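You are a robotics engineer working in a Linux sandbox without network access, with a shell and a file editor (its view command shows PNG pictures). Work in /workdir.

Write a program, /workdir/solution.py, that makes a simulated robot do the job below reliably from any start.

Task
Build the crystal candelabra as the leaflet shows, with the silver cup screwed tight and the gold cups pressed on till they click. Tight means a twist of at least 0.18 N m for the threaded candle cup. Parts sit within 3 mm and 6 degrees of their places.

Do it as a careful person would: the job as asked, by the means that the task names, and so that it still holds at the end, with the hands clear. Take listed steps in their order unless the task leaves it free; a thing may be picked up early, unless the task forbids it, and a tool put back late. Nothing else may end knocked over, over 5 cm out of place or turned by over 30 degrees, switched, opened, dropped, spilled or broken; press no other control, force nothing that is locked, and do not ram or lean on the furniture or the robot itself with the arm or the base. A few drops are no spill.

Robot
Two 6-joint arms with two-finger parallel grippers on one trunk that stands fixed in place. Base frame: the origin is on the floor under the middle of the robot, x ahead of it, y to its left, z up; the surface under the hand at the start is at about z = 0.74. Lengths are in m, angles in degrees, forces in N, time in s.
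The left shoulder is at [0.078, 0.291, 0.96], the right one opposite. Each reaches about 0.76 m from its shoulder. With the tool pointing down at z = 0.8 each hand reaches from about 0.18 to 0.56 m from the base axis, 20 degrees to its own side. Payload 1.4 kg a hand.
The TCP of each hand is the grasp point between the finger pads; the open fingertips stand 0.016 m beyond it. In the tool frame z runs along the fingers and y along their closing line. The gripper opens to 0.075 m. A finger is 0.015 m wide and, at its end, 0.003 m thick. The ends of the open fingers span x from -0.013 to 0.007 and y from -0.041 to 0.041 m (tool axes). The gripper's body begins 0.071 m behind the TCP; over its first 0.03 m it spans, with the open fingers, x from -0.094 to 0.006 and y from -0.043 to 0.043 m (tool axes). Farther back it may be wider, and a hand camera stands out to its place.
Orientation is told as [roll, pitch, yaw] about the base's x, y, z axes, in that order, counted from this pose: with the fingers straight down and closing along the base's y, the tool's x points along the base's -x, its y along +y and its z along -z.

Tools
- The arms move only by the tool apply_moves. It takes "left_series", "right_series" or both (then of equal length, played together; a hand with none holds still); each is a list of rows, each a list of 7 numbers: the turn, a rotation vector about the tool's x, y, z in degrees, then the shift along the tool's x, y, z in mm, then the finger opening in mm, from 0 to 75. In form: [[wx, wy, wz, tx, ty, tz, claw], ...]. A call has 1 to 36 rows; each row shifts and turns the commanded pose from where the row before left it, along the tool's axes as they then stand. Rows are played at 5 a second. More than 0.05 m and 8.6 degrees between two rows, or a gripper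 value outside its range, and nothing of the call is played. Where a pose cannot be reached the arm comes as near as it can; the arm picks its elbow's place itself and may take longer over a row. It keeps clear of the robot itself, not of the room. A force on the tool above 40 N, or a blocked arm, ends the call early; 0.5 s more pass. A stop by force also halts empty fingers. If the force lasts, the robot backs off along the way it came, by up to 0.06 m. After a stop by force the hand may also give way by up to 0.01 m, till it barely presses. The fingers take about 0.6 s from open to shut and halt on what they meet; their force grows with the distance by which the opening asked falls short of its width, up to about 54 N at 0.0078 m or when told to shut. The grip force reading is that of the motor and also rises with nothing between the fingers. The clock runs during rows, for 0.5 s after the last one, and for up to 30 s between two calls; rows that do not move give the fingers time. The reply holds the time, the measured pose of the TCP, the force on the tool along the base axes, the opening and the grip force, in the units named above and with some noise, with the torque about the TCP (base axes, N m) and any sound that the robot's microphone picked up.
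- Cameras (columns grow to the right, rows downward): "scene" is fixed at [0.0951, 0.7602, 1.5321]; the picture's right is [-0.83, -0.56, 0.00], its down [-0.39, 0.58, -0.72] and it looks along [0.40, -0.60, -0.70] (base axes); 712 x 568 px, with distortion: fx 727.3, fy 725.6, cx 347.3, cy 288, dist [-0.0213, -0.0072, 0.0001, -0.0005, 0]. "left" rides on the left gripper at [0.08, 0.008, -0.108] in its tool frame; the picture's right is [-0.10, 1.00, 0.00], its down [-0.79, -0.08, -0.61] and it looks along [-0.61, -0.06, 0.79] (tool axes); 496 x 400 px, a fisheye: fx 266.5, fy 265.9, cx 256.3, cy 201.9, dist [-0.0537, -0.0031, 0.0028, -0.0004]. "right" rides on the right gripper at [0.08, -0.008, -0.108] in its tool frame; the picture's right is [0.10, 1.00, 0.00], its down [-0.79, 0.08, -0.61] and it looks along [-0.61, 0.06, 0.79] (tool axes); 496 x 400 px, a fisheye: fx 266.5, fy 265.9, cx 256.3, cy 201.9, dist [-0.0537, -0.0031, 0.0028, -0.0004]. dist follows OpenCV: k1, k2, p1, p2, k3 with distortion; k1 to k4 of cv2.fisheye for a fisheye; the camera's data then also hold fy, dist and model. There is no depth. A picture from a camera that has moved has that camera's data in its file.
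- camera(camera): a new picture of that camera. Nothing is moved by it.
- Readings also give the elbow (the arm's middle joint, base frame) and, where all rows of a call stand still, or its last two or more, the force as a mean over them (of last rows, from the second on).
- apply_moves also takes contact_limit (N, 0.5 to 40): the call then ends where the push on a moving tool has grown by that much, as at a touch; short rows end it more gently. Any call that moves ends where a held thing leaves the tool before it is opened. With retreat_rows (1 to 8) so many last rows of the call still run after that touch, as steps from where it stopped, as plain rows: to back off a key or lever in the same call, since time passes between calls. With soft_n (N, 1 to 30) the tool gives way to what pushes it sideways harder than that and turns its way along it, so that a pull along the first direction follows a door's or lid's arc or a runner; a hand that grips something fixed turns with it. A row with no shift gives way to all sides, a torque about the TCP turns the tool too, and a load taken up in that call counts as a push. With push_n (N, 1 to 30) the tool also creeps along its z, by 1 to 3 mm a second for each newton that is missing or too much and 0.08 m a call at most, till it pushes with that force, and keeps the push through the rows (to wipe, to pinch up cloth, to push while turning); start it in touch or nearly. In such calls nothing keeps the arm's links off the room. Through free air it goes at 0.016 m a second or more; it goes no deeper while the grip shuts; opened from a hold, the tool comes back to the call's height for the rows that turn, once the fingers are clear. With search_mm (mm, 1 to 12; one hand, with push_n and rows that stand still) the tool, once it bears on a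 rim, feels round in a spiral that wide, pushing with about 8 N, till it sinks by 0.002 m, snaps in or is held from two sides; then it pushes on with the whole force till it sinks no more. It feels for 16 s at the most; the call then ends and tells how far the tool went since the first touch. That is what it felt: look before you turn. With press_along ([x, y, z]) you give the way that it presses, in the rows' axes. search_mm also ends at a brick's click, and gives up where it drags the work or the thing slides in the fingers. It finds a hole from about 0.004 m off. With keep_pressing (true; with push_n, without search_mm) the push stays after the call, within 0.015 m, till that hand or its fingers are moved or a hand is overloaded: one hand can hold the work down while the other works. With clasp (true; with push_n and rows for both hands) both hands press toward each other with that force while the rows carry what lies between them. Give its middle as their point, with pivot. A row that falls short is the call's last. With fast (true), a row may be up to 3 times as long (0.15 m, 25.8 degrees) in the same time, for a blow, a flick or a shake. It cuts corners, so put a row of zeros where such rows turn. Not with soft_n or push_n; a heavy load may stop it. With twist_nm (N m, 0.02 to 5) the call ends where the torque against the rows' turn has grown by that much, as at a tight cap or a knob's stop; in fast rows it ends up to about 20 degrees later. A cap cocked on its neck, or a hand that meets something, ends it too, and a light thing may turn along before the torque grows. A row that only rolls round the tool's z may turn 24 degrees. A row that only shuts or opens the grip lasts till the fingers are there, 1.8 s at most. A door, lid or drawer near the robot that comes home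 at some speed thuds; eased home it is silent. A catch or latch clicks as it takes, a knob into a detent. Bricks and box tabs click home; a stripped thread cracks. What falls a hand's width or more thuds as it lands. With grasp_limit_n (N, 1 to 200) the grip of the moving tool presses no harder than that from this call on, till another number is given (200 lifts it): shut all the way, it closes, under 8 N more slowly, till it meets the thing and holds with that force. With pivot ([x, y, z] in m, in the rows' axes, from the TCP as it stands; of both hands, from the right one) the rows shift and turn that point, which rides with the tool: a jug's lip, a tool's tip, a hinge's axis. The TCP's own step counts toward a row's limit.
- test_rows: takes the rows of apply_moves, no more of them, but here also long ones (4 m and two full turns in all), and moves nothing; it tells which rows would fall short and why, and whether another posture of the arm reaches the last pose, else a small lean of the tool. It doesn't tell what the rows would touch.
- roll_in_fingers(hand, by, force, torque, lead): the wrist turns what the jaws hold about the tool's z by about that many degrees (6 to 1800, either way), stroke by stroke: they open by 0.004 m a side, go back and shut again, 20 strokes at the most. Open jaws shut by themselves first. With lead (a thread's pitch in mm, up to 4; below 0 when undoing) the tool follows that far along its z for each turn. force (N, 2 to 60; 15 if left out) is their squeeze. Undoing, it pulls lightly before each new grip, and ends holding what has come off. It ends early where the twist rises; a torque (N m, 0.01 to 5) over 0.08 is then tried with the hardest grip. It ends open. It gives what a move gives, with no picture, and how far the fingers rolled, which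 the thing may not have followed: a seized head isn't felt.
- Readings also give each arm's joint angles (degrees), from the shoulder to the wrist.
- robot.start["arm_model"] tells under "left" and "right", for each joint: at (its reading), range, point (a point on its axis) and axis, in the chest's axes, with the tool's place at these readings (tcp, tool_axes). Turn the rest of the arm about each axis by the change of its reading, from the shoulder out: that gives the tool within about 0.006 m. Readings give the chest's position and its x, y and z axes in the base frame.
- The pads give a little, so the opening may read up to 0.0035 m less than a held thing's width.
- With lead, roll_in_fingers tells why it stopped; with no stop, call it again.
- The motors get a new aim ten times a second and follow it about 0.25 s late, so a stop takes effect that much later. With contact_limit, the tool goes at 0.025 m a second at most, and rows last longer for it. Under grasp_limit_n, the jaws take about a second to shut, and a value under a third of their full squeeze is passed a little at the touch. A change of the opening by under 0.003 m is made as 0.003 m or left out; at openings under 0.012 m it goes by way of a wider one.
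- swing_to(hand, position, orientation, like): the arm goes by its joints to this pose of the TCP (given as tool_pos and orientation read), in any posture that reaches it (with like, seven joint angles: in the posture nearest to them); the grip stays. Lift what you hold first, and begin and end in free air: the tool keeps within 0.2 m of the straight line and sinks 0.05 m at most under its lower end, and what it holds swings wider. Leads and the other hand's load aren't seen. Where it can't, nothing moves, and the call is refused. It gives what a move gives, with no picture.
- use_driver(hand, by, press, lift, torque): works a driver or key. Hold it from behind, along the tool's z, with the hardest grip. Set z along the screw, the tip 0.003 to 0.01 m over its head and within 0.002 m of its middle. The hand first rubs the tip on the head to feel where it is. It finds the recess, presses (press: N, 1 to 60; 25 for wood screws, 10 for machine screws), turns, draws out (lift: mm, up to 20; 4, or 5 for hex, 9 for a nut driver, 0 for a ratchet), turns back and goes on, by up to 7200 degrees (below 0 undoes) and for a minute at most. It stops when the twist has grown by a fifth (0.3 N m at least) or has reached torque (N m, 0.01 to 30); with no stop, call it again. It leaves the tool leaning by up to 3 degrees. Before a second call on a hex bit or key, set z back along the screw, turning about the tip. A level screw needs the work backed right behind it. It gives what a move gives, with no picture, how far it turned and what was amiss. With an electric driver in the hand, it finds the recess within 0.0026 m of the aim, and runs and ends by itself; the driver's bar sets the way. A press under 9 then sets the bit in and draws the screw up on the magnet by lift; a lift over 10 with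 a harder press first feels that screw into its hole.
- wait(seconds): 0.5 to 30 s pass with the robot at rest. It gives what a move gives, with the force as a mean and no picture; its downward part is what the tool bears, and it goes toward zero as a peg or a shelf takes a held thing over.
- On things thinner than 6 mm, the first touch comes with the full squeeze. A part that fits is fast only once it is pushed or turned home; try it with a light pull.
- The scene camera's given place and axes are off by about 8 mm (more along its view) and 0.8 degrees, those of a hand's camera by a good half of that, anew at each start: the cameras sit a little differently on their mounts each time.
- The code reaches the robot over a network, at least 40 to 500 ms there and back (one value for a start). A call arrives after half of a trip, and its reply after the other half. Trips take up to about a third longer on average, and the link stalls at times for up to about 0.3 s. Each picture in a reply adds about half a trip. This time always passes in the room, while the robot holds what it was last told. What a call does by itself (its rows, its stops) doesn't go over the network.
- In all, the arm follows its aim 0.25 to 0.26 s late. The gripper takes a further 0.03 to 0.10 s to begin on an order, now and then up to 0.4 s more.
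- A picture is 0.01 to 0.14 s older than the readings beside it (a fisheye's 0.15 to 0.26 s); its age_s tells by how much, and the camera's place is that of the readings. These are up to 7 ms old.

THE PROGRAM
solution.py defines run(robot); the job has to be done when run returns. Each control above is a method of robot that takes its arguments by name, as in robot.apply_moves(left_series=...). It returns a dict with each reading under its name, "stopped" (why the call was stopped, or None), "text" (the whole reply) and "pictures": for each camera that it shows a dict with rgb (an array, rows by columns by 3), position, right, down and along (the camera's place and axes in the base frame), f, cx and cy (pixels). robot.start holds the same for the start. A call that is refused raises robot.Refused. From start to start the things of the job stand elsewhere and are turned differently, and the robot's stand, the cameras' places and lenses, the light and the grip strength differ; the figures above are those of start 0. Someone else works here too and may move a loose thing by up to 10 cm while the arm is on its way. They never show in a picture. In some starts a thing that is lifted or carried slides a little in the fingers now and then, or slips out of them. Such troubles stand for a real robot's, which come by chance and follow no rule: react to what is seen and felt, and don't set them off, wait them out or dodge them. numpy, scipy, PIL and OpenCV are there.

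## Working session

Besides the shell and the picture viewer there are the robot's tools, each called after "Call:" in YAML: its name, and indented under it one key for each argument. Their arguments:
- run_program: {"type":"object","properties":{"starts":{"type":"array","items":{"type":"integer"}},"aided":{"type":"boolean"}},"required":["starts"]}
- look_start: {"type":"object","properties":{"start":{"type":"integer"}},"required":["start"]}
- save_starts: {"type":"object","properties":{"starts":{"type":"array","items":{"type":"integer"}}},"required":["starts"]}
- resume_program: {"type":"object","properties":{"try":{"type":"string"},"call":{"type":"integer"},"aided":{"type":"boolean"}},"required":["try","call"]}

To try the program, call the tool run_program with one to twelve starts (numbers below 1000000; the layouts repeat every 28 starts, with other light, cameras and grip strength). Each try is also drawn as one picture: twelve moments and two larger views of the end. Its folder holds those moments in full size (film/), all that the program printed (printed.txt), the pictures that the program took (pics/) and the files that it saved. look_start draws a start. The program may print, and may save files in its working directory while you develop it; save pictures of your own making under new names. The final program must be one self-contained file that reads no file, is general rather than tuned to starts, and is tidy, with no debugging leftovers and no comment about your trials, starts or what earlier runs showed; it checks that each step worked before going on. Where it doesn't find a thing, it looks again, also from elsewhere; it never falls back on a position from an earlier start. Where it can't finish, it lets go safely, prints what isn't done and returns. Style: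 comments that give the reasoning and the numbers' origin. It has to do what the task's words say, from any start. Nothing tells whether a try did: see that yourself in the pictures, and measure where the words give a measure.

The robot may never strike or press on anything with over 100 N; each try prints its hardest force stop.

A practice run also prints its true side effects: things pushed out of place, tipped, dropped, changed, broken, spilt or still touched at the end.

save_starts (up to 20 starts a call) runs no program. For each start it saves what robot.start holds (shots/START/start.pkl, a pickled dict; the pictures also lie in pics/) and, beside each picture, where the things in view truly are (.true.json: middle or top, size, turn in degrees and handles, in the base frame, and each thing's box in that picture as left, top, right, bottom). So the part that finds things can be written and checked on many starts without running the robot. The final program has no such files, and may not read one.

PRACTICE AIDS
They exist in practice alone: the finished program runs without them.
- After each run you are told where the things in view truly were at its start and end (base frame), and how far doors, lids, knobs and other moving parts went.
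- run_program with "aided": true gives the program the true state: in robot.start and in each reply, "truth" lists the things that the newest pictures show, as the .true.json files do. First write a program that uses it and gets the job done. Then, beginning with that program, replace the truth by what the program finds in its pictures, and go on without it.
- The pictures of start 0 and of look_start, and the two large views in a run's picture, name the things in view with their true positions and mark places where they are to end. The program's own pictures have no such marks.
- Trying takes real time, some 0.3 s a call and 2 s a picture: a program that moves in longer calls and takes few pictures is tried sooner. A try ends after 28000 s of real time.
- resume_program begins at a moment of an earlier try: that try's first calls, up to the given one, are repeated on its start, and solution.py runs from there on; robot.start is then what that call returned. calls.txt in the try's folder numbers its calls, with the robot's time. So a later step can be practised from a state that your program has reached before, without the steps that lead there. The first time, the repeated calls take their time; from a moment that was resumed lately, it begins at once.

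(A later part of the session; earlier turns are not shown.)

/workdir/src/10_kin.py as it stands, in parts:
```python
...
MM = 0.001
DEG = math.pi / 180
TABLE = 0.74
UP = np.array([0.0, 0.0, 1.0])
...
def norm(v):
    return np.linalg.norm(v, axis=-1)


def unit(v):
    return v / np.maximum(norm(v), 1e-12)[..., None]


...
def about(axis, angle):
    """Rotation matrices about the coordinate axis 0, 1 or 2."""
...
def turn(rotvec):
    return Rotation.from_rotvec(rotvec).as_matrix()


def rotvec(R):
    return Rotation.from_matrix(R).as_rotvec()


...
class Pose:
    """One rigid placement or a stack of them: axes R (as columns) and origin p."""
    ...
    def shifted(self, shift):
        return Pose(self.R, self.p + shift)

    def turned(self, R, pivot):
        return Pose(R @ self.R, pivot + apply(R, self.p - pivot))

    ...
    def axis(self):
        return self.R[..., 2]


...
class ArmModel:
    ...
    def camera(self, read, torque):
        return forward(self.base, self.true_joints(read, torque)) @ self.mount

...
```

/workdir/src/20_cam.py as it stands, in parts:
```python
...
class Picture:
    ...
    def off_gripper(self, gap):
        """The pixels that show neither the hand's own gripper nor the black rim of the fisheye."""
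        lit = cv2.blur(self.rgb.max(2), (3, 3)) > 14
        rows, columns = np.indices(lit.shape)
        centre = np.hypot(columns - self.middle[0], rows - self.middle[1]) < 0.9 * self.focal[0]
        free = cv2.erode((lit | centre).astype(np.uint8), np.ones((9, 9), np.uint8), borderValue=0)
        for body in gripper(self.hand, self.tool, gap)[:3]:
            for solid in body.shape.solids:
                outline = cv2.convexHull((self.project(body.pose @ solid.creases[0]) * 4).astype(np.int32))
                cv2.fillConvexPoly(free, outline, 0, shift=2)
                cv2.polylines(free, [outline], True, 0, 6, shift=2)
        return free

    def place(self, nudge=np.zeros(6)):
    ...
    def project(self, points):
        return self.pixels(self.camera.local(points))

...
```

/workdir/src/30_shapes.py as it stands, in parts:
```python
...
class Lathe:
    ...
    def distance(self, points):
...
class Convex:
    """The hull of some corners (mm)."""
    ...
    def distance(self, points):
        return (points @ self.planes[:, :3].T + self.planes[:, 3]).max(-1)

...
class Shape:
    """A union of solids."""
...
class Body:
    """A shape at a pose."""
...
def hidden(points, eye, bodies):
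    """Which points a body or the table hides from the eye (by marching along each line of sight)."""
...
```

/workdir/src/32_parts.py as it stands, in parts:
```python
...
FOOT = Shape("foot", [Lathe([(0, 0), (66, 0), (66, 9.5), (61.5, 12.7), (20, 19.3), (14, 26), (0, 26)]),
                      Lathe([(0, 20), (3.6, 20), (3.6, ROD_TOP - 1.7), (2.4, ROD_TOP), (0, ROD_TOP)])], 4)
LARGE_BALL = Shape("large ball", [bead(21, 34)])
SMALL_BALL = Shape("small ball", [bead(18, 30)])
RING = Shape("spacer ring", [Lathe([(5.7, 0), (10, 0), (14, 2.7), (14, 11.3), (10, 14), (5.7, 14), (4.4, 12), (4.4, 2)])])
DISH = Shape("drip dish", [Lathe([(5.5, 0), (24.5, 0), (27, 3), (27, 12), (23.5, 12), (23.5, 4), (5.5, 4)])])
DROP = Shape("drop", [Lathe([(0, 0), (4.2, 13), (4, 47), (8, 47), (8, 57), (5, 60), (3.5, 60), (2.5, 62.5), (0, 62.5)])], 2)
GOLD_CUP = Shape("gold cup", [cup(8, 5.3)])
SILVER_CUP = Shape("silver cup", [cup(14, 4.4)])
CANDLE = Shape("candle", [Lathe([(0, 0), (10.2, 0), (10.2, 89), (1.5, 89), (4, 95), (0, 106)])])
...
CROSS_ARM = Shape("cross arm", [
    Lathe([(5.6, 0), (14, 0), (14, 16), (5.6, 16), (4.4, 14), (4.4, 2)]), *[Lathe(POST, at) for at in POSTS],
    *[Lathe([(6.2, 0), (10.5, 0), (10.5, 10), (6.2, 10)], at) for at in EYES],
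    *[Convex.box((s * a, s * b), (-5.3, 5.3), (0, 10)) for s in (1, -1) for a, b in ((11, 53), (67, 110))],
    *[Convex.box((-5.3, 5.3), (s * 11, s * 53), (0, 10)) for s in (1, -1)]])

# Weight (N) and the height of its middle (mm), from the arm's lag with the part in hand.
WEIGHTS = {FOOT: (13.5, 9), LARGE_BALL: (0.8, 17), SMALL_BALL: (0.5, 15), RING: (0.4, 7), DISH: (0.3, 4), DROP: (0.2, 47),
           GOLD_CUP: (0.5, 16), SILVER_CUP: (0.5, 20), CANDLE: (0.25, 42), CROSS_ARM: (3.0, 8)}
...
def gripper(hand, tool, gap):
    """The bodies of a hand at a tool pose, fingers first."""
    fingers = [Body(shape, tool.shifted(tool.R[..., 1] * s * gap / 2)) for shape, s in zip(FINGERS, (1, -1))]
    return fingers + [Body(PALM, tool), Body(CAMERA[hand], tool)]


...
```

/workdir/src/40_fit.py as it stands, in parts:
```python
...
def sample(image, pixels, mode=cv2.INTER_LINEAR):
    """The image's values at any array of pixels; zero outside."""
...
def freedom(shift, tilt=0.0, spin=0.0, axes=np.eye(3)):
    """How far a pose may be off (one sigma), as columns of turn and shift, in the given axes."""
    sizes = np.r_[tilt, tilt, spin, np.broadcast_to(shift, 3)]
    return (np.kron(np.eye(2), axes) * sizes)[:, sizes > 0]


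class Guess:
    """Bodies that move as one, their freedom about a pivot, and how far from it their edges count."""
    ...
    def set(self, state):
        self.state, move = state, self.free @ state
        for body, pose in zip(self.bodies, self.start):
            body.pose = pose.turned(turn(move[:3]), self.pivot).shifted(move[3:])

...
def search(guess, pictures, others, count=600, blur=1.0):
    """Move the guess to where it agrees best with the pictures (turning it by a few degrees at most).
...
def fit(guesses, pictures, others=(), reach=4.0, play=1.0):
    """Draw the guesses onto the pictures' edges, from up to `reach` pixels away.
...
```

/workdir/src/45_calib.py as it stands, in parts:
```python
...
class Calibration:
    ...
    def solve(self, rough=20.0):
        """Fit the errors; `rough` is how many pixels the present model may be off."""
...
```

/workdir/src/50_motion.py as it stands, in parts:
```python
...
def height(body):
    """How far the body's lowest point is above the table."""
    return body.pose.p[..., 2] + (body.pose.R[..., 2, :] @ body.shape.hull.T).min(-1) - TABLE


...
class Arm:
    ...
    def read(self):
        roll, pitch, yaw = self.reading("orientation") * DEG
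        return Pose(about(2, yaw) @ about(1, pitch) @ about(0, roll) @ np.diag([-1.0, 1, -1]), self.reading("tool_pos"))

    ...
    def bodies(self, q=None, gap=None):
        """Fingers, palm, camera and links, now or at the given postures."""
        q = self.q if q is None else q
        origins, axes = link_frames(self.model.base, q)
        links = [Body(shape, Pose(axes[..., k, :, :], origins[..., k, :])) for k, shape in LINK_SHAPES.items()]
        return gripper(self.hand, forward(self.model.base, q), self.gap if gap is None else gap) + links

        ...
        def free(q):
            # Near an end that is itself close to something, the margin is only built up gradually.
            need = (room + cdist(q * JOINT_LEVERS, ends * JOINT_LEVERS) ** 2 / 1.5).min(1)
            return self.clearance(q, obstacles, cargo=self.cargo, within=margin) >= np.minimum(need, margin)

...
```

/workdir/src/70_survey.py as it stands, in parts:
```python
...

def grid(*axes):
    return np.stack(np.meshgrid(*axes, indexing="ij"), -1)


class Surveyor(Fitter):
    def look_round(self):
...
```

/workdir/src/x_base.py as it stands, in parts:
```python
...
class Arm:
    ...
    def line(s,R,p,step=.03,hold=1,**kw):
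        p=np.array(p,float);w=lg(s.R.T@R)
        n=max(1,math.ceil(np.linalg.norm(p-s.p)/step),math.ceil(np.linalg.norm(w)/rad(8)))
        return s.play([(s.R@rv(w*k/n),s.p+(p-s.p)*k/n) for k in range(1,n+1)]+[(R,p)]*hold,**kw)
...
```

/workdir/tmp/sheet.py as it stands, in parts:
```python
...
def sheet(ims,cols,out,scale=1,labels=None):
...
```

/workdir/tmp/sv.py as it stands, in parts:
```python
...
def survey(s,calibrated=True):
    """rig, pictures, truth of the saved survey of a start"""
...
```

View /workdir/tmp/a.png

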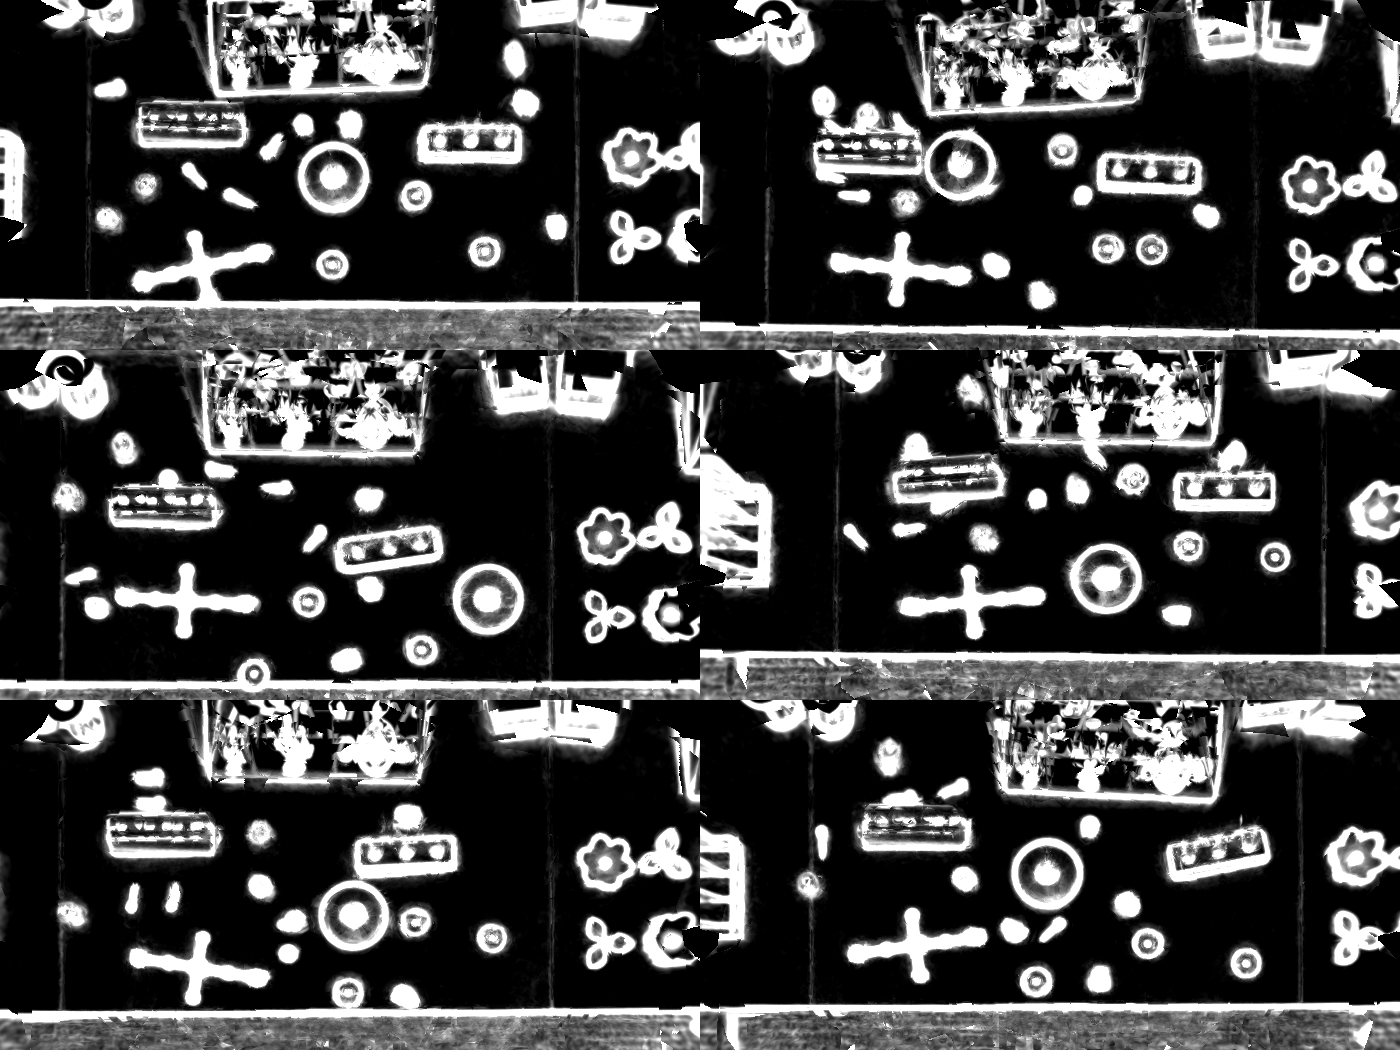

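```bash
cd /workdir/tmp; cat world0.py | head -40; cat prof.py | head -30; cat > t.py <<'E'
from sv import *
def views(P,c,k=10):
    d=[norm(p.camera.p-c)+(0 if sample(p.free,p.project(c[None]),cv2.INTER_NEAREST)[0] else 9) for p in P]
    return [P[i] for i in np.argsort(d)[:k]]
def box(d): return Shape('b',[Convex.box((-d[0]/2,d[0]/2),(-d[1]/2,d[1]/2),(0,d[2]))],12)
for s,c,yaw,d in ((2,(.58,.316),0,[40,200,50]),(4,(.53,.375),0,[40,200,50]),(2,(.565,-.24),0,[50,190,24]),(4,(.462,-.08),8,[50,190,24])):
    rig,P,T=survey(s);pose=Pose(about(2,yaw*DEG),[*c,TABLE]);V=views(P,pose.p)
    b=Body(box(d),pose);g=Guess([b],freedom([8*MM,8*MM,3*MM],0,3*DEG));search(g,V,[],2000,2);fit([g],V)
    def sc(d,pose):
        b=Body(box(d),pose);g=Guess([b],freedom([3*MM,3*MM,3*MM],0,1*DEG));search(g,V,[],100,1.5);fit([g],V);return g.score,b.pose
    best=sc(d,b.pose)
    for step in (6,3,1.5):
        for it in range(3):
            imp=False
            for k in range(3):
                for sg in (1,-1):
                    e=list(d);e[k]+=sg*step;r=sc(e,best[1])
                    if r[0]>best[0]: best,d,imp=r,e,True
            if not imp: break
    print(s,d,best[0],best[1].p*1000)
E
python3 t.py
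```

```text
# a levelled calibration and fitted parts for start 0, for physical experiments
from prof import *
import prof
P,L=load('005_start0',0);P=[p for p in P if p];M={p.hand:p.model for p in P}
T={}
for e in L[-40:]+L[10:44]:
    for t in e['truth'] or []: T.setdefault((t['name'],tuple(np.round(np.array(t['centre'])/.01))),t)
NAMES['threaded candle cup']=SILVER_CUP
for it in range(3):
    B=[];A=[];C=[]
    for t in T.values():
        if t['tilt']>45: t=dict(t,yaw=t['yaw']-90*(1 if 'drop' in t['name'] else 2))
        b=truth_body(t);m0=b.middle;b.pose=b.pose.shifted(np.array([-4,-6,-3])*MM*(it==0));V=good_views(b,P)
        g=Guess([b],freedom(2*MM));search(g,V,[],grid(7,7,7),1)
        g=Guess([b],freedom(3*MM,0,3*DEG if t['tilt']>45 or b.shape is CROSS_ARM else 0));fit([g],V);B.append(b)
        if it==2: print(b.shape.name,(b.middle-m0)/MM,round(g.score,2))
        if b.shape in(DISH,FOOT,CROSS_ARM,SMALL_BALL,RING,LARGE_BALL) and g.score>.3: A.append(b.middle);C.append(m0)
    A,C=np.array(A),np.array(C);R=Rotation.align_vectors(C-C.mean(0),A-A.mean(0))[0].as_matrix();X=Pose(R,C.mean(0)-R@A.mean(0));print(rotvec(R)/DEG,(C-A).mean(0)/MM)
    for m in M.values():
        b=X@m.base;e=m.errors.copy();e[18:21]=rotvec(b.R);e[21:24]=b.p-m.stated.p;m.set(e)
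    for p in P: p.place()
for xy in((.335,-.245),(.575,-.02)):
    b=Body(GOLD_CUP,Pose(about(1,math.pi/2),[xy[0]-.017,xy[1],TABLE+.0145]));V=good_views(b,P)
    g=Guess([b],freedom([12*MM,12*MM,0],0,1.6));search(g,V,[],grid(31,17,17),2)
    g=Guess([b],freedom([2*MM,2*MM,0],0,.1));search(g,V,[],grid(7,7,7),1)
    g=Guess([b],freedom(3*MM,0,3*DEG));fit([g],V);B.append(b);print(b.middle/MM,b.pose.axis,g.score)
for h in M: print(h,M[h].errors[:6]/DEG,M[h].errors[15:18]/MM,M[h].errors[18:21]/DEG,M[h].errors[21:]/MM)
box=lambda c,s,yaw:np.array(c)+thin_out(Convex.box(*[(-v/2,v/2) for v in s]).dots(6*MM),6*MM)@about(2,yaw*DEG).T
leaf=np.stack(np.meshgrid(np.linspace(0,1,30),np.linspace(-.2,.2,40)),-1).reshape(-1,2)
clutter=np.r_[box((.577,.30,.765),(50,240,55),0),box((.577,-.263,.751),(50,200,24),-2),np.c_[.68+.1*leaf[:,0],leaf[:,1]+.03,.74+.3*leaf[:,0]]]
pickle.dump(dict(parts=[(b.shape.name,(b.pose.R,b.pose.p),{}) for b in B],clutter=clutter,arms={h:dict(err=M[h].errors) for h in M}),open('tmp/world0.pkl','wb'))
ims=[]
for p in (P[3],P[20],P[50],P[70]):
    im=p.rgb.copy()
    for x in p.project(clutter).astype(int): cv2.circle(im,tuple(x),0,(255,0,0))
    ims.append(im)
sheet(ims+[overlay(good_views(b,P)[0],[b]) for b in B[-3:]+[B[1]]],4,'tmp/a.png')
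import sys;sys.path.insert(0,'tmp')
from lib import *
def load(run,cal):
    L=pickle.load(open(f'runs/{run}/log.pkl','rb'));E=pickle.load(open(f'tmp/cal{cal}.pkl','rb'))
    M={h:ArmModel(h) for h in HANDS}
    for h in HANDS: M[h].set(E[h])
    return [Picture(e['pic'],M[e['cam']],e['read'][e['cam']+'_finger_gap']) if e['cam']!='scene' else None for e in L],L
def slab(p,o,ax,ru,rv,px=10,side=None,gain=1):
    o=np.array(o,float);ax=unit(np.array(ax,float));u=unit(np.cross(ax,p.camera.p-o)) if side is None else np.array(side,float)
    a=np.arange(ru[0],ru[1],1/px);b=np.arange(rv[1],rv[0],-1/px)
    m=p.project(o+a[None,:,None]*u*MM+b[:,None,None]*ax*MM).astype('f4');im=cv2.remap(p.rgb,m[...,0],m[...,1],cv2.INTER_CUBIC)
    im=np.clip(im*float(gain),0,255).astype('u1');st=5 if px>=8 else 10
    for v in range(-200,200,st):
        c=int(round((v-ru[0])*px));r=int(round((rv[1]-v)*px))
        if 0<=c<im.shape[1]: im[::6,c]=(255,0,0);cv2.putText(im,str(v),(c+1,im.shape[0]-4),0,.38,(0,255,255))
        if 0<=r<im.shape[0]: im[r,::6]=(255,0,0);cv2.putText(im,str(v),(1,r-2),0,.38,(0,255,255))
    return im
NAMES={'candelabra foot':FOOT,'large crystal ball':LARGE_BALL,'spacer ring':RING,'cross arm':CROSS_ARM,'small crystal ball':SMALL_BALL,'drip dish':DISH,'taper candle':CANDLE,'crystal drop':DROP}
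def truth_body(t):
    sh=NAMES.get(t['name'])
    if sh is None: return None
    R=about(2,t['yaw']*DEG)@about(1,t['tilt']*DEG)
    return Body(sh,Pose(R,np.array(t['centre'])-R@sh.middle))
def good_views(b,P,n=12):
    sc=[(visible_edges([b],p,[])[2].sum()/norm(p.camera.p-b.middle),i) for i,p in enumerate(P) if p is not None]
    return [P[i] for s,i in sorted(sc)[::-1][:n] if s>0]
def grid(*ns): return np.stack(np.meshgrid(*[np.linspace(-2,2,n) if n>1 else [0.] for n in ns],indexing='ij'),-1).reshape(-1,len(ns))
2 [44.5, 200, 56.0] 0.8755373695581047 [589.48 316.95 734.04]
4 [44.5, 200, 59.0] 0.8676644068137787 [527.25 370.76 731.75]
2 [54.5, 190, 27.0] 0.7201204675844549 [ 561.65 -242.04  735.73]
4 [54.5, 188.5, 25.5] 0.6848887080090962 [447.8  -78.74 739.06]
```

```bash
cd /workdir; python3 - <<'E'
s=open('src/32_parts.py').read()
s=s.replace("""
# Weight (N)""","""# The two wooden blocks that belong to the kit's packing: an empty one, and the one that the candles stand in.
EMPTY_BLOCK = Shape("empty block", [Convex.box((-100, 100), (-22, 22), (0, 56))], 5)
CANDLE_BLOCK = Shape("candle block", [Convex.box((-95, 95), (-27, 27), (0, 26))], 5)
CANDLE_HOLES = np.array([(-62, 0, 5), (0, 0, 5), (62, 0, 5)])

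# Weight (N)""")
open('src/32_parts.py','w').write(s)
s=open('src/20_cam.py').read()
s=s.replace("""        for body in gripper(self.hand, self.tool, gap)[:3]:
            for solid in body.shape.solids:
                outline = cv2.convexHull((self.project(body.pose @ solid.creases[0]) * 4).astype(np.int32))
                cv2.fillConvexPoly(free, outline, 0, shift=2)
                cv2.polylines(free, [outline], True, 0, 6, shift=2)
        return free
""","""        return self.blank(free, gripper(self.hand, self.tool, gap)[:3])

    def blank(self, mask, bodies):
        \"\"\"Clear the pixels of a mask that show these bodies, and three more all round.\"\"\"
        for body in bodies:
            for solid in body.shape.solids:
                local = self.camera.local(body.pose @ solid.creases[0])
                if len(local := local[local[:, 2] > 0]):
                    outline = cv2.convexHull((self.pixels(local) * 4).astype(np.int32))
                    cv2.fillConvexPoly(mask, outline, 0, shift=2)
                    cv2.polylines(mask, [outline], True, 0, 6, shift=2)
        return mask
""")
open('src/20_cam.py','w').write(s)
E
cat > src/47_chart.py <<'E'

# ======================================================================================
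# Finding things on the table
# ======================================================================================

def grid(*axes):
    return np.stack(np.meshgrid(*axes, indexing="ij"), -1)


def tints(picture):
    """Per pixel: brightness, red over green, green over blue (logarithms) and edge strength, less those of the mat."""
    mix = np.array([[1 / 3, 1 / 3, 1 / 3], [1, -1, 0], [0, 1, -1]], np.float32)
    logs = np.log(cv2.GaussianBlur(picture.rgb.astype(np.float32), (0, 0), 0.7) + 8) @ mix.T
    slope = np.sqrt(sum((cv2.Scharr(logs, cv2.CV_32F, *d) ** 2).sum(2) for d in ((1, 0), (0, 1)))) / 32
    values = np.dstack([logs, cv2.GaussianBlur(slope, (0, 0), 1.5)])
    # Most of what lies in the arms' reach is bare mat.
    pixels = picture.project(grid(np.arange(0.25, 0.65, 0.01), np.arange(-0.55, 0.55, 0.01), [TABLE]))
    shown = sample(picture.free, pixels, cv2.INTER_NEAREST) > 0
    return values - np.median(sample(values, pixels[shown]) if shown.sum() > 50 else values[picture.free > 0], 0)


def oddness(values):
    """How little such tints look like the mat or a shadow on it: from 1 on, something is there."""
    return np.maximum.reduce([values[..., 3] / 0.035, norm(values[..., 1:3]) / 0.2, values[..., 0] / 0.6])


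class Chart:
    """The table from above, as most of the pictures that look past the known bodies agree on it."""

    CELL = 2 * MM
    CELLS = grid(np.arange(0.14, 0.86, CELL), np.arange(-0.7, 0.7, CELL), [TABLE + 8 * MM])[:, :, 0]

    def __init__(self, pictures, known):
        layers = np.full((len(pictures),) + self.CELLS.shape[:2] + (4,), np.nan, np.float16)
        for layer, picture in zip(layers, pictures):
            way = self.CELLS - picture.camera.p
            steep = norm(way[..., :2]) < -1.4 * way[..., 2]
            pixels = picture.project(self.CELLS[steep])
            shown = sample(picture.blank(picture.free.copy(), known + picture.others), pixels, cv2.INTER_NEAREST)
            layer[steep] = np.where(shown[:, None], sample(tints(picture), pixels), np.nan)
        layers.sort(0)
        middle = np.maximum(np.isfinite(layers[..., 0]).sum(0) - 1, 0) // 2
        self.values = np.nan_to_num(np.take_along_axis(layers, middle[None, :, :, None], 0)[0].astype(np.float32))

    def footprint(self, body, size):
        """The cells under a body, on a square of this many cells round the origin."""
        mask = np.zeros((size, size), np.uint8)
        for solid in body.shape.solids:
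            dots = (body.pose @ solid.creases[0])[:, 1::-1] / self.CELL + size // 2
            cv2.fillConvexPoly(mask, cv2.convexHull((dots * 4).astype(np.int32)), 1, shift=2)
        return mask

    def erase(self, body):
        self.values[body.distance(self.CELLS) < 5 * MM] = 0

    def seeds(self, shape, tilt, count):
        """The likeliest places of a shape that rests with this tilt, each with the poses worth trying there."""
        colours = np.array(COLOURS[shape])
        alike = np.exp(-0.5 * (norm(self.values[:, :, None, 1:3] - colours).min(2) / 0.13) ** 2)
        evidence = (np.clip(oddness(self.values), 0, 1) * alike).astype(np.float32)
        yaws = np.arange(0, 180, 5) if shape in OBLONG else np.arange(0, 360, 20) if tilt % 180 else [0]
        poses, size, maps = [resting(shape, tilt * DEG, yaw * DEG) for yaw in yaws], 2 * int(shape.radius / self.CELL) + 13, []
        for pose in poses:
            inside = self.footprint(Body(shape, pose), size)
            round_ = cv2.dilate(inside, np.ones((11, 11))) - cv2.dilate(inside, np.ones((5, 5)))
            maps.append(cv2.filter2D(evidence, -1, inside / inside.sum() - 0.8 * round_ / round_.sum()))
        maps, seeds = np.array(maps), []
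        best = maps.max(0)
        while len(seeds) < count and best.max() > 0.12:
            place = self.CELLS[np.unravel_index(best.argmax(), best.shape)]
            apart = norm(self.CELLS - place)
            near, cells = maps[:, apart < 9 * MM], self.CELLS[apart < 9 * MM]
            good = np.nonzero(near.max(1) >= (1 if shape in OBLONG else 0.8) * near.max())[0]
            seeds.append([poses[k].shifted(cells[near[k].argmax()] * [1, 1, 0]) for k in good])
            best[apart < max(22 * MM, 0.6 * shape.radius)] = 0
        return seeds


def resting(shape, tilt, yaw):
    """The pose in which a shape rests on the table with its middle over the origin."""
    R = about(2, yaw) @ about(1, tilt)
    return Pose(R, np.r_[-(R @ shape.middle)[:2], TABLE - (shape.hull @ R[2]).min()])


def best_views(body, pictures, others, count):
    """The pictures that show most of a body."""
    dots = body.dots()[::max(1, len(body.shape.dots) // 24)]
    worth = []
    for picture in pictures:
        shown = dots[sample(picture.free, picture.project(dots), cv2.INTER_NEAREST) > 0]
        if len(shown):
            shown = shown[~hidden(shown + UP * 8 * MM, picture.camera.p, others + picture.others)]
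        worth.append(len(shown) / norm(picture.camera.p - body.middle) ** 2)
    return [pictures[k] for k in np.argsort(worth)[::-1][:count] if worth[k] > 0]


def on_table(body, shift, turn_, rise=0.0):
    """A guess for a body that may have been shifted and turned on the table."""
    upright = body.shape not in OBLONG and abs(body.pose.axis[2]) > 0.99
    return Guess([body], freedom([shift, shift, rise], 0, 0 if upright else turn_))


def try_seed(shape, poses, pictures, others, rise):
    """Fit a shape from the best of these poses; returns the guess with its score."""
    views = best_views(Body(shape, poses[0]), pictures, others, 8)
    loose, turn_ = (10 * MM, 3 * DEG) if shape in OBLONG else (4 * MM, 9 * DEG)
    guesses = [on_table(Body(shape, pose), loose, turn_, rise) for pose in poses]
    if len(guesses) > 3:
        guesses = sorted(guesses, key=lambda guess: -search(guess, views[:5], others, 128, 1.5))[:3]
    guess = max(guesses, key=lambda guess: search(guess, views, others, 800, 1.5))
    guess = on_table(guess.bodies[0], 2 * MM, turn_ / 2, rise)
    search(guess, views, others, 200)
    fit([guess], views, others)
    return guess


OBLONG = (CROSS_ARM, EMPTY_BLOCK, CANDLE_BLOCK)
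# The colours of things as `tints` gives them (red over green, green over blue), read off the pictures.
GOLD, DULL_GOLD, WOOD, GREY = (0.26, 0.77), (0.16, 0.45), (0.31, 0.4), (0, 0)
COLOURS = {FOOT: [GOLD], CROSS_ARM: [GOLD, DULL_GOLD], RING: [GOLD, DULL_GOLD], GOLD_CUP: [GOLD, DULL_GOLD],
           EMPTY_BLOCK: [WOOD], CANDLE_BLOCK: [WOOD], DISH: [GREY], LARGE_BALL: [GREY], SILVER_CUP: [(0.12, 0.03)],
           SMALL_BALL: [(0.44, -0.12)], DROP: [(0.3, -0.55), (0.15, -0.3), GOLD, DULL_GOLD], CANDLE: [(0.3, -0.05)]}
E
python3 - <<'E'
s=open('/workdir/src/70_survey.py').read()
s=s.replace('''def grid(*axes):
    return np.stack(np.meshgrid(*axes, indexing="ij"), -1)


''','')
open('/workdir/src/70_survey.py','w').write(s)
E
cd tmp; cat > t.py <<'E'
from sv import *
for s in map(int,sys.argv[1:]):
    rig,P,T=survey(s);t0=time.time();known=[]
    def tr(b):
        d=[(norm(np.array(t['centre'])[:2]-b.middle[:2]),t['name']) for t in T];d=min(d);return f'{d[1]} {d[0]/MM:.0f}' if d[0]<.03 else '-'
    for group in (((FOOT,0,1),(CROSS_ARM,0,1),(EMPTY_BLOCK,0,1),(CANDLE_BLOCK,0,1)),((SMALL_BALL,0,1),(DROP,95.5,4),(DISH,0,3),(GOLD_CUP,90,2),(RING,0,1),(SILVER_CUP,90,1),(LARGE_BALL,0,2))):
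        ch=Chart(P,known);print('chart',round(time.time()-t0,1))
        for sh,tilt,n in group:
            if sh is DROP: tilt=84.5
            G=[try_seed(sh,p,P,known,4*MM) for p in ch.seeds(sh,tilt,n+2)]
            print(sh.name,round(time.time()-t0,1),[f'{g.score:.2f} z{height(g.bodies[0])/MM:.0f} {tr(g.bodies[0])}' for g in G])
            for g in sorted(G,key=lambda g:-g.score)[:n]: known.append(g.bodies[0]);ch.erase(g.bodies[0])
            if sh is CANDLE_BLOCK: known+=[Body(CANDLE,known[-1].pose@Pose(np.eye(3),h*MM)) for h in CANDLE_HOLES]
E
export OMP_NUM_THREADS=1 OPENBLAS_NUM_THREADS=1; python3 t.py 2 4 > c1.txt & python3 t.py 3 9 > c2.txt; wait; cat c1.txt c2.txt
```

```text
chart 1.6
foot 3.0 ['0.66 z-3 candelabra foot 3', '0.07 z6 -', '0.06 z-10 -']
cross arm 5.9 ['0.55 z1 cross arm 2', '0.11 z-3 -', '0.14 z2 -']
empty block 7.3 ['0.84 z-6 -', '0.24 z-22 taper candle 6', '0.07 z-3 -']
candle block 8.4 ['0.35 z-3 -', '0.70 z-3 taper candle 4', '0.23 z-4 -']
chart 10.0
small ball 10.7 ['0.51 z-4 small crystal ball 3', '0.51 z-3 small crystal ball 3', '0.51 z-4 small crystal ball 3']
drop 14.0 ['0.33 z5 -', '0.10 z-6 -', '0.14 z4 push-on candle cup 8', '0.34 z5 -', '0.31 z-5 crystal drop 4', '0.10 z8 push-on candle cup 10']
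drip dish 15.5 ['0.16 z-7 large crystal ball 4', '0.18 z-8 large crystal ball 3', '0.09 z-10 threaded candle cup 1', '0.50 z1 drip dish 3', '0.51 z1 drip dish 4']
gold cup 19.2 ['0.16 z9 -', '0.39 z0 -', '0.15 z2 -', '0.18 z-15 spacer ring 2']
spacer ring 19.9 ['0.14 z2 -', '0.12 z-5 -', '0.20 z7 -']
silver cup 22.8 ['0.26 z-1 -', '0.16 z7 -', '0.15 z-6 threaded candle cup 12']
large ball 23.8 ['0.37 z-2 large crystal ball 2', '0.39 z-1 large crystal ball 3', '0.18 z5 -', '0.13 z-5 threaded candle cup 6']
chart 1.5
foot 2.7 ['0.45 z-2 candelabra foot 13', '0.06 z6 -', '0.05 z6 -']
cross arm 5.5 ['0.54 z1 cross arm 13', '0.14 z-11 -', '0.06 z1 -']
empty block 6.8 ['0.83 z-5 -', '0.25 z-17 taper candle 18', '0.52 z-4 -']
candle block 8.0 ['0.66 z-2 taper candle 14', '0.52 z-0 -', '0.46 z-0 taper candle 28']
chart 9.6
small ball 10.1 ['0.56 z2 small crystal ball 13', '0.56 z2 small crystal ball 13']
drop 13.3 ['0.34 z4 -', '0.27 z8 -', '0.31 z-5 crystal drop 14', '0.33 z3 -', '0.18 z10 -', '0.33 z-5 crystal drop 14']
drip dish 14.8 ['0.16 z1 large crystal ball 10', '0.15 z-3 large crystal ball 8', '0.10 z-1 -', '0.57 z1 drip dish 14', '0.47 z3 drip dish 14']
gold cup 18.5 ['0.19 z12 -', '0.37 z2 -', '0.14 z-1 -', '0.34 z-1 -']
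spacer ring 19.2 ['0.49 z-4 spacer ring 14', '0.15 z1 -', '0.21 z4 -']
silver cup 21.8 ['0.17 z-2 -', '0.19 z-1 -', '0.28 z-3 -']
large ball 22.8 ['0.41 z-5 large crystal ball 13', '0.41 z-5 large crystal ball 13', '0.13 z2 -', '0.15 z3 -']
chart 1.6
foot 3.0 ['0.46 z-6 candelabra foot 9', '0.05 z5 -', '0.10 z4 candelabra foot 18']
cross arm 6.0 ['0.55 z-1 cross arm 7', '0.16 z-1 -', '0.07 z-2 -']
empty block 7.6 ['0.80 z-7 -', '0.19 z-25 taper candle 14', '0.56 z-7 -']
candle block 8.8 ['0.61 z-3 taper candle 11', '0.37 z-3 taper candle 27', '0.35 z-3 taper candle 13']
chart 10.4
small ball 11.0 ['0.50 z-8 small crystal ball 10', '0.50 z-8 small crystal ball 10', '0.50 z-8 small crystal ball 10']
drop 14.2 ['0.13 z2 -', '0.14 z6 -', '0.11 z8 -', '0.12 z1 -', '0.27 z3 -', '0.18 z-2 -']
drip dish 15.8 ['0.17 z-9 large crystal ball 8', '0.13 z3 large crystal ball 12', '0.09 z-1 -', '0.43 z-10 drip dish 10', '0.43 z-0 drip dish 10']
gold cup 19.4 ['0.15 z11 -', '0.16 z-13 spacer ring 9', '0.12 z-2 -', '0.13 z-8 -']
spacer ring 20.2 ['0.28 z7 -', '0.11 z-8 -', '0.17 z8 -']
silver cup 22.8 ['0.10 z2 -', '0.24 z-3 -', '0.13 z7 -']
large ball 23.8 ['0.41 z-4 large crystal ball 9', '0.42 z-7 large crystal ball 10', '0.25 z-15 drip dish 9', '0.10 z8 -']
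chart 1.5
foot 2.7 ['0.51 z-3 candelabra foot 6', '0.12 z-2 -', '0.07 z-4 -']
cross arm 5.5 ['0.54 z-1 cross arm 6', '0.08 z-2 crystal drop 22', '0.09 z3 -']
empty block 6.9 ['0.82 z-9 -', '0.13 z-8 -', '0.31 z-24 taper candle 14']
candle block 8.0 ['0.73 z-5 taper candle 9', '0.32 z-6 -', '0.49 z-4 taper candle 23']
chart 9.6
small ball 10.3 ['0.41 z-7 small crystal ball 7', '0.41 z-7 small crystal ball 8', '0.42 z-7 small crystal ball 7']
drop 13.4 ['0.16 z-4 -', '0.38 z4 -', '0.35 z8 -', '0.19 z3 -', '0.31 z9 -', '0.15 z7 -']
drip dish 15.0 ['0.12 z-3 large crystal ball 6', '0.45 z-9 drip dish 10', '0.12 z8 large crystal ball 17', '0.58 z-3 drip dish 9', '0.12 z-13 -']
gold cup 18.7 ['0.41 z-0 -', '0.14 z10 -', '0.24 z-2 -', '0.16 z-6 -']
spacer ring 19.4 ['0.67 z-5 spacer ring 8', '0.15 z6 -', '0.10 z-6 -']
silver cup 22.2 ['0.16 z6 -', '0.38 z-5 -', '0.17 z9 -']
large ball 23.2 ['0.34 z-4 large crystal ball 6', '0.35 z-4 large crystal ball 6', '0.15 z1 -', '0.23 z-10 drip dish 15']
```

```bash
cd /workdir/tmp; cat > t.py <<'E'
from sv import *
s=int(sys.argv[1]);rig,P,T=survey(s);known=[]
ch=Chart(P,known)
for sh in (FOOT,CROSS_ARM,EMPTY_BLOCK,CANDLE_BLOCK):
    g=max([try_seed(sh,p,P,known,4*MM) for p in ch.seeds(sh,0,3)],key=lambda g:g.score);known.append(g.bodies[0]);ch.erase(known[-1])
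known+=[Body(CANDLE,known[-1].pose@Pose(np.eye(3),h*MM)) for h in CANDLE_HOLES]
ch=Chart(P,known);v=ch.values
im=np.clip(np.dstack([v[...,1]*2/3+v[...,2]/3,v[...,2]/3-v[...,1]/3,-v[...,1]/3-v[...,2]*2/3])*200+60+np.clip(oddness(v),0,1)[...,None]*80,0,255).astype('u1')
im=cv2.resize(im,None,fx=2,fy=2,interpolation=0)
px=lambda p:(int((p[1]+.7)/MM),int((p[0]-.14)/MM))
for p in ch.seeds(DROP,84.5,8):
    for q in p: cv2.line(im,px(q.p),px(q@(UP*.06)),(0,255,0))
for t in T:
    if 'drop' in t['name']:
        c=np.array(t['centre']);i=((c[:2]-[.14,-.7])/.002).astype(int);w=v[i[0]-8:i[0]+8,i[1]-8:i[1]+8].reshape(-1,4);print(c,w[np.argsort(w[:,2])[:20]].mean(0))
sheet([im[::-1,::-1]],1,'a.png')
E
rm -f a.png; python3 t.py 3
```

```text
[0.6  0.44 0.75] [-0.25  0.26 -0.45  0.11]
[0.61 0.31 0.75] [-0.11  0.25 -0.39  0.12]
[0.46 0.4  0.75] [-0.06  0.31 -0.47  0.11]
[0.5  0.44 0.75] [-0.2   0.32 -0.47  0.12]
```

View /workdir/tmp/a.png

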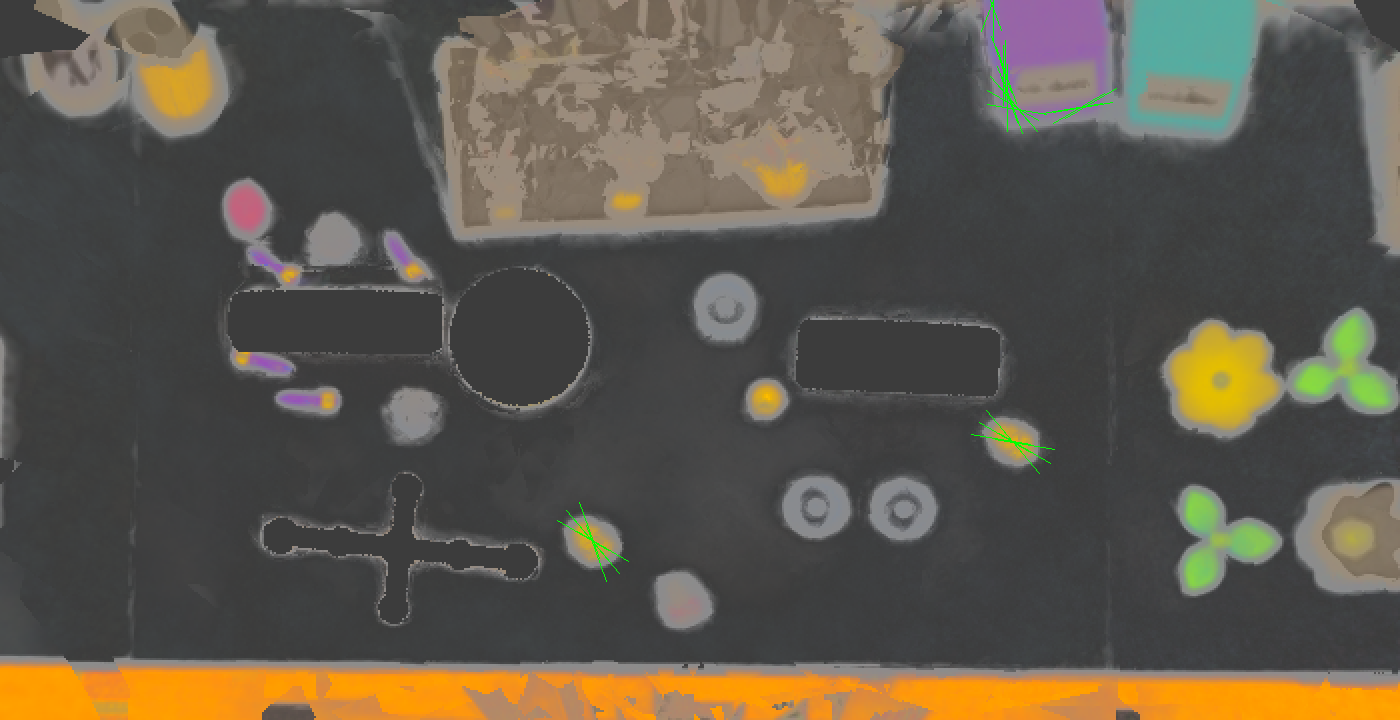

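```bash
cd /workdir; python3 - <<'E'
s=open('src/47_chart.py').read()
s=s.replace("""        colours = np.array(COLOURS[shape])
        alike = np.exp(-0.5 * (norm(self.values[:, :, None, 1:3] - colours).min(2) / 0.13) ** 2)
        evidence = (np.clip(oddness(self.values), 0, 1) * alike).astype(np.float32)
""","""        odd = np.clip(oddness(self.values), 0, 1)
        alike = np.exp(-0.5 * (norm(self.values[:, :, None, 1:3] - COLOURS[shape]) / 0.13) ** 2) * odd[..., None]
        # Its main colour has to be near, and it is no piece of something much wider than itself.
        evidence = np.minimum(alike.max(2), cv2.dilate(alike[..., 0], disc(11)))
        if shape not in OBLONG and shape is not FOOT:
            evidence *= 1 - cv2.dilate(cv2.erode((odd > 0.6).astype(np.uint8), disc(19)), disc(21))
""")
s=s.replace('''def tints(picture):''','''def disc(radius):
    return cv2.getStructuringElement(cv2.MORPH_ELLIPSE, (2 * radius + 1, 2 * radius + 1))


def tints(picture):''')
s=s.replace("cv2.dilate(inside, np.ones((11, 11))) - cv2.dilate(inside, np.ones((5, 5)))","cv2.dilate(inside, disc(6)) - cv2.dilate(inside, disc(3))")
s=s.replace("+ 13, []","+ 15, []")
s=s.replace("DROP: [(0.3, -0.55), (0.15, -0.3), GOLD, DULL_GOLD]","DROP: [(0.28, -0.44), (0.12, -0.2), GOLD, DULL_GOLD]")
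s=s.replace("GOLD_CUP: [GOLD, DULL_GOLD]","GOLD_CUP: [DULL_GOLD, GOLD]").replace("RING: [GOLD, DULL_GOLD]","RING: [DULL_GOLD, GOLD]")
s=s.replace('''def on_table(''','''def colour_match(body, pictures, others):
    """The share of a body's surface in view that shows one of its colours."""
    dots, shown = body.dots()[::max(1, len(body.shape.dots) // 300)], []
    for picture in pictures:
        some = dots[sample(picture.free, picture.project(dots), cv2.INTER_NEAREST) > 0]
        some = some[~hidden(some + unit(picture.camera.p - some) * 2 * MM, picture.camera.p, [body] + others)]
        shown.append(sample(tints(picture), picture.project(some))[:, 1:3])
    off = norm(np.concatenate(shown)[:, None] - COLOURS[body.shape])
    return np.exp(-0.5 * (off.min(1) / 0.13) ** 2).sum() / (len(off) + 1)


def on_table(''')
s=s.replace("""    fit([guess], views, others)
    return guess
""","""    fit([guess], views, others)
    guess.colour = colour_match(guess.bodies[0], views[:4], others)
    return guess
""")
open('src/47_chart.py','w').write(s)
E
cd tmp; cat > t.py <<'E'
from sv import *
def level(rig,P,bodies):
    at=np.array([b.middle for b in bodies]);h=np.array([height(b) for b in bodies]);mid=at.mean(0)
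    A=np.c_[at[:,1]-mid[1],mid[0]-at[:,0],np.ones(len(at))]
    x=np.linalg.solve(A.T@A+np.diag([.003,.003,0]),-A.T@h)
    X=Pose(np.eye(3),UP*x[2])@Pose(np.eye(3),0*UP).turned(turn(np.r_[x[:2],0]),mid)
    print('level',x[:2]/DEG,x[2]/MM,(h+A@x)/MM)
    for a in rig.arms.values():
        m=a.model;b=X@m.base;m.set(np.r_[m.errors[:18],rotvec(b.R),b.p-m.stated.p])
    for p in P: p.camera,p.tool=X@p.camera,X@p.tool
    for b in bodies: b.pose=Pose(b.pose.R,X@b.pose.p)
for s in map(int,sys.argv[1:]):
    rig,P,T=survey(s);t0=time.time();known=[]
    def tr(b):
        d=[(norm(np.array(t['centre'])[:2]-b.middle[:2]),t['name']) for t in T];d=min(d);return f'{d[1][:9]} {d[0]/MM:.0f}' if d[0]<.025 else '-'
    print('start',s)
    for group,rise in ((((FOOT,0,1),(CROSS_ARM,0,1),(EMPTY_BLOCK,0,1),(CANDLE_BLOCK,0,1)),4*MM),(((SMALL_BALL,0,1),(DROP,84.5,4),(DISH,0,3),(GOLD_CUP,90,2),(RING,0,1),(SILVER_CUP,90,1),(LARGE_BALL,0,2)),1.5*MM)):
        ch=Chart(P,known)
        for sh,tilt,n in group:
            G=[try_seed(sh,p,P,known,rise) for p in ch.seeds(sh,tilt,n+3)]
            if rise<2*MM: print(' ',sh.name,round(time.time()-t0),[f'{g.score:.2f} c{g.colour:.2f} z{height(g.bodies[0])/MM:.0f} {tr(g.bodies[0])}' for g in G])
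            for g in sorted(G,key=lambda g:-g.score)[:n]: known.append(g.bodies[0]);ch.erase(g.bodies[0])
        level(rig,P,[b for b in known if b.shape is not CANDLE])
        if rise>2*MM: known+=[Body(CANDLE,known[-1].pose@Pose(np.eye(3),h*MM)) for h in CANDLE_HOLES]
E
export OMP_NUM_THREADS=1 OPENBLAS_NUM_THREADS=1; python3 t.py 2 4 > c1.txt & python3 t.py 3 9 > c2.txt; wait; cat c1.txt c2.txt | tr -d "'"
```

```text
start 2
level [ 0.18 -1.17] 2.7150669990334544 [-0.48  0.36 -0.13  0.25]
  small ball 12 [0.50 c0.59 z1 small cry 3, 0.50 c0.59 z1 small cry 3, 0.51 c0.59 z1 small cry 3]
  drop 16 [0.31 c0.62 z2 crystal d 4, 0.33 c0.63 z0 crystal d 2, 0.34 c0.64 z1 crystal d 3, 0.39 c0.61 z1 crystal d 2, 0.31 c0.62 z2 crystal d 4, 0.33 c0.65 z1 crystal d 2, 0.34 c0.64 z1 crystal d 3]
  drip dish 18 [0.14 c0.99 z-5 large cry 4, 0.16 c0.99 z-5 large cry 2, 0.52 c0.98 z-1 drip dish 3, 0.52 c0.98 z-1 drip dish 4, 0.09 c0.85 z-4 threaded  2, 0.54 c0.98 z0 drip dish 4]
  gold cup 23 [0.34 c0.50 z0 push-on c 4, 0.39 c0.40 z-1 -, 0.16 c0.27 z1 spacer ri 13, 0.14 c0.50 z1 -, 0.11 c0.17 z0 -]
  spacer ring 24 [0.58 c0.56 z1 spacer ri 3, 0.15 c0.30 z-4 -, 0.14 c0.46 z-3 -, 0.24 c0.49 z1 -]
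  silver cup 28 [0.14 c0.77 z-0 threaded  13, 0.16 c0.66 z-1 large cry 7, 0.12 c0.68 z-0 large cry 9, 0.16 c0.85 z2 -]
  large ball 29 [0.37 c0.98 z1 large cry 2, 0.39 c0.99 z1 large cry 3, 0.15 c0.77 z-2 threaded  1, 0.13 c0.70 z1 -, 0.17 c0.65 z0 -]
level [-0.09  0.14] -0.42510020535667503 [-0.78  0.09 -1.08  0.21  0.18  0.16  0.19 -0.03  0.07  0.5  -0.55 -0.41 -0.14  0.25  0.67 -0.35  0.56  0.46]
start 4
level [-0.16 -1.39] 1.9172119186646457 [-0.93  0.76 -1.08  1.25]
  small ball 12 [0.56 c0.61 z1 small cry 12]
  drop 16 [0.32 c0.64 z1 crystal d 13, 0.34 c0.61 z1 crystal d 14, 0.39 c0.62 z1 crystal d 13, 0.40 c0.62 z0 crystal d 12, 0.31 c0.64 z1 crystal d 13, 0.38 c0.62 z1 crystal d 13, 0.34 c0.63 z1 crystal d 13]
  drip dish 18 [0.16 c0.99 z3 large cry 7, 0.17 c0.99 z2 large cry 6, 0.10 c0.82 z2 -, 0.57 c0.98 z1 drip dish 13, 0.48 c0.95 z0 drip dish 13, 0.52 c0.98 z1 drip dish 14]
  gold cup 23 [0.37 c0.49 z-0 -, 0.12 c0.38 z1 -, 0.13 c0.36 z-3 spacer ri 17, 0.34 c0.41 z-0 -, 0.33 c0.41 z-0 -]
  spacer ring 24 [0.49 c0.65 z2 spacer ri 13, 0.11 c0.44 z2 -, 0.16 c0.16 z3 -, 0.12 c0.17 z0 -]
  silver cup 28 [0.28 c0.81 z2 -, 0.27 c0.82 z2 -, 0.18 c0.85 z-0 -, 0.11 c0.83 z-2 -]
  large ball 30 [0.41 c0.98 z2 large cry 13, 0.41 c0.98 z1 large cry 13, 0.47 c0.99 z1 large cry 12, 0.10 c0.84 z-1 -, 0.47 c0.99 z1 large cry 12]
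level [0.   0.22] -0.6455193896714758 [-1.34  0.41 -2.11  0.5   0.26 -0.19  0.2   0.31 -0.09  0.3   0.55  0.26 -0.29 -0.58  0.38  1.16  0.17  0.11]
start 3
level [ 0.32 -1.45] 4.340393608321059 [-0.29  0.34 -0.14  0.08]
  small ball 13 [0.46 c0.65 z3 small cry 10, 0.46 c0.65 z2 small cry 9, 0.46 c0.65 z3 small cry 10]
  drop 17 [0.28 c0.63 z1 crystal d 7, 0.38 c0.63 z1 crystal d 9, 0.40 c0.65 z1 crystal d 10, 0.38 c0.63 z1 crystal d 9, 0.35 c0.66 z2 crystal d 10, 0.40 c0.65 z2 crystal d 10, 0.35 c0.66 z2 crystal d 10]
  drip dish 19 [0.12 c0.98 z-3 large cry 9, 0.13 c0.98 z-3 large cry 8, 0.09 c0.86 z-1 -, 0.41 c0.96 z-0 drip dish 9, 0.43 c0.96 z-1 drip dish 10, 0.47 c0.98 z1 drip dish 10]
  gold cup 23 [0.27 c0.44 z-1 -, 0.35 c0.45 z-1 -, 0.12 c0.32 z-7 spacer ri 10, 0.16 c0.54 z-2 -, 0.17 c0.52 z-0 -]
  spacer ring 25 [0.40 c0.56 z-0 spacer ri 10, 0.14 c0.60 z0 -, 0.12 c0.47 z-2 -, 0.14 c0.45 z-0 -]
  silver cup 29 [0.24 c0.78 z-2 -, 0.19 c0.86 z2 -, 0.10 c0.82 z0 -, 0.19 c0.84 z-2 -]
  large ball 30 [0.41 c0.97 z1 large cry 8, 0.42 c0.98 z2 large cry 10, 0.10 c0.76 z1 -, 0.13 c0.88 z1 -, 0.13 c0.76 z2 -]
level [-0.11  0.34] -0.30720563401056783 [-0.98  0.67 -1.28  0.26 -0.06  0.02  0.09  0.37  0.24  0.45 -0.02  0.43 -0.02 -0.16  0.05 -0.88  0.54  0.29]
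start 9
level [ 0.2  -1.43] 4.567678339355617 [-0.78  0.91 -0.52  0.39]
  small ball 13 [0.42 c0.60 z3 small cry 7, 0.42 c0.61 z3 small cry 7, 0.37 c0.61 z1 small cry 5]
  drop 16 [0.32 c0.64 z2 crystal d 4, 0.35 c0.63 z2 crystal d 5, 0.31 c0.65 z1 crystal d 8, 0.35 c0.63 z2 crystal d 5, 0.31 c0.67 z1 crystal d 9, 0.32 c0.64 z1 crystal d 4, 0.26 c0.58 z-0 crystal d 4]
  drip dish 18 [0.13 c0.99 z3 large cry 2, 0.10 c0.85 z-2 -, 0.15 c0.96 z-4 large cry 8, 0.62 c0.98 z0 drip dish 9, 0.56 c0.98 z2 drip dish 8, 0.56 c0.98 z1 drip dish 8]
  gold cup 23 [0.12 c0.39 z2 -, 0.36 c0.50 z1 -, 0.41 c0.50 z-0 -, 0.17 c0.32 z-7 spacer ri 6, 0.11 c0.37 z0 -]
  spacer ring 24 [0.54 c0.51 z1 spacer ri 7, 0.14 c0.47 z2 -, 0.12 c0.43 z-1 -, 0.10 c0.50 z0 -]
  silver cup 28 [0.37 c0.77 z1 -, 0.39 c0.77 z1 -, 0.13 c0.75 z1 -, 0.16 c0.54 z-0 -]
  large ball 29 [0.35 c0.98 z1 large cry 6, 0.34 c0.97 z3 large cry 8, 0.10 c0.64 z2 -, 0.33 c0.97 z2 large cry 7, 0.09 c0.67 z2 -]
level [-0.1   0.27] -1.073273621605592 [-1.03  0.41 -2.23 -0.28  0.95  0.4   0.27 -0.06 -0.01  0.27  0.3   0.49  0.13 -0.09 -0.01  0.09  0.23  0.17]
```

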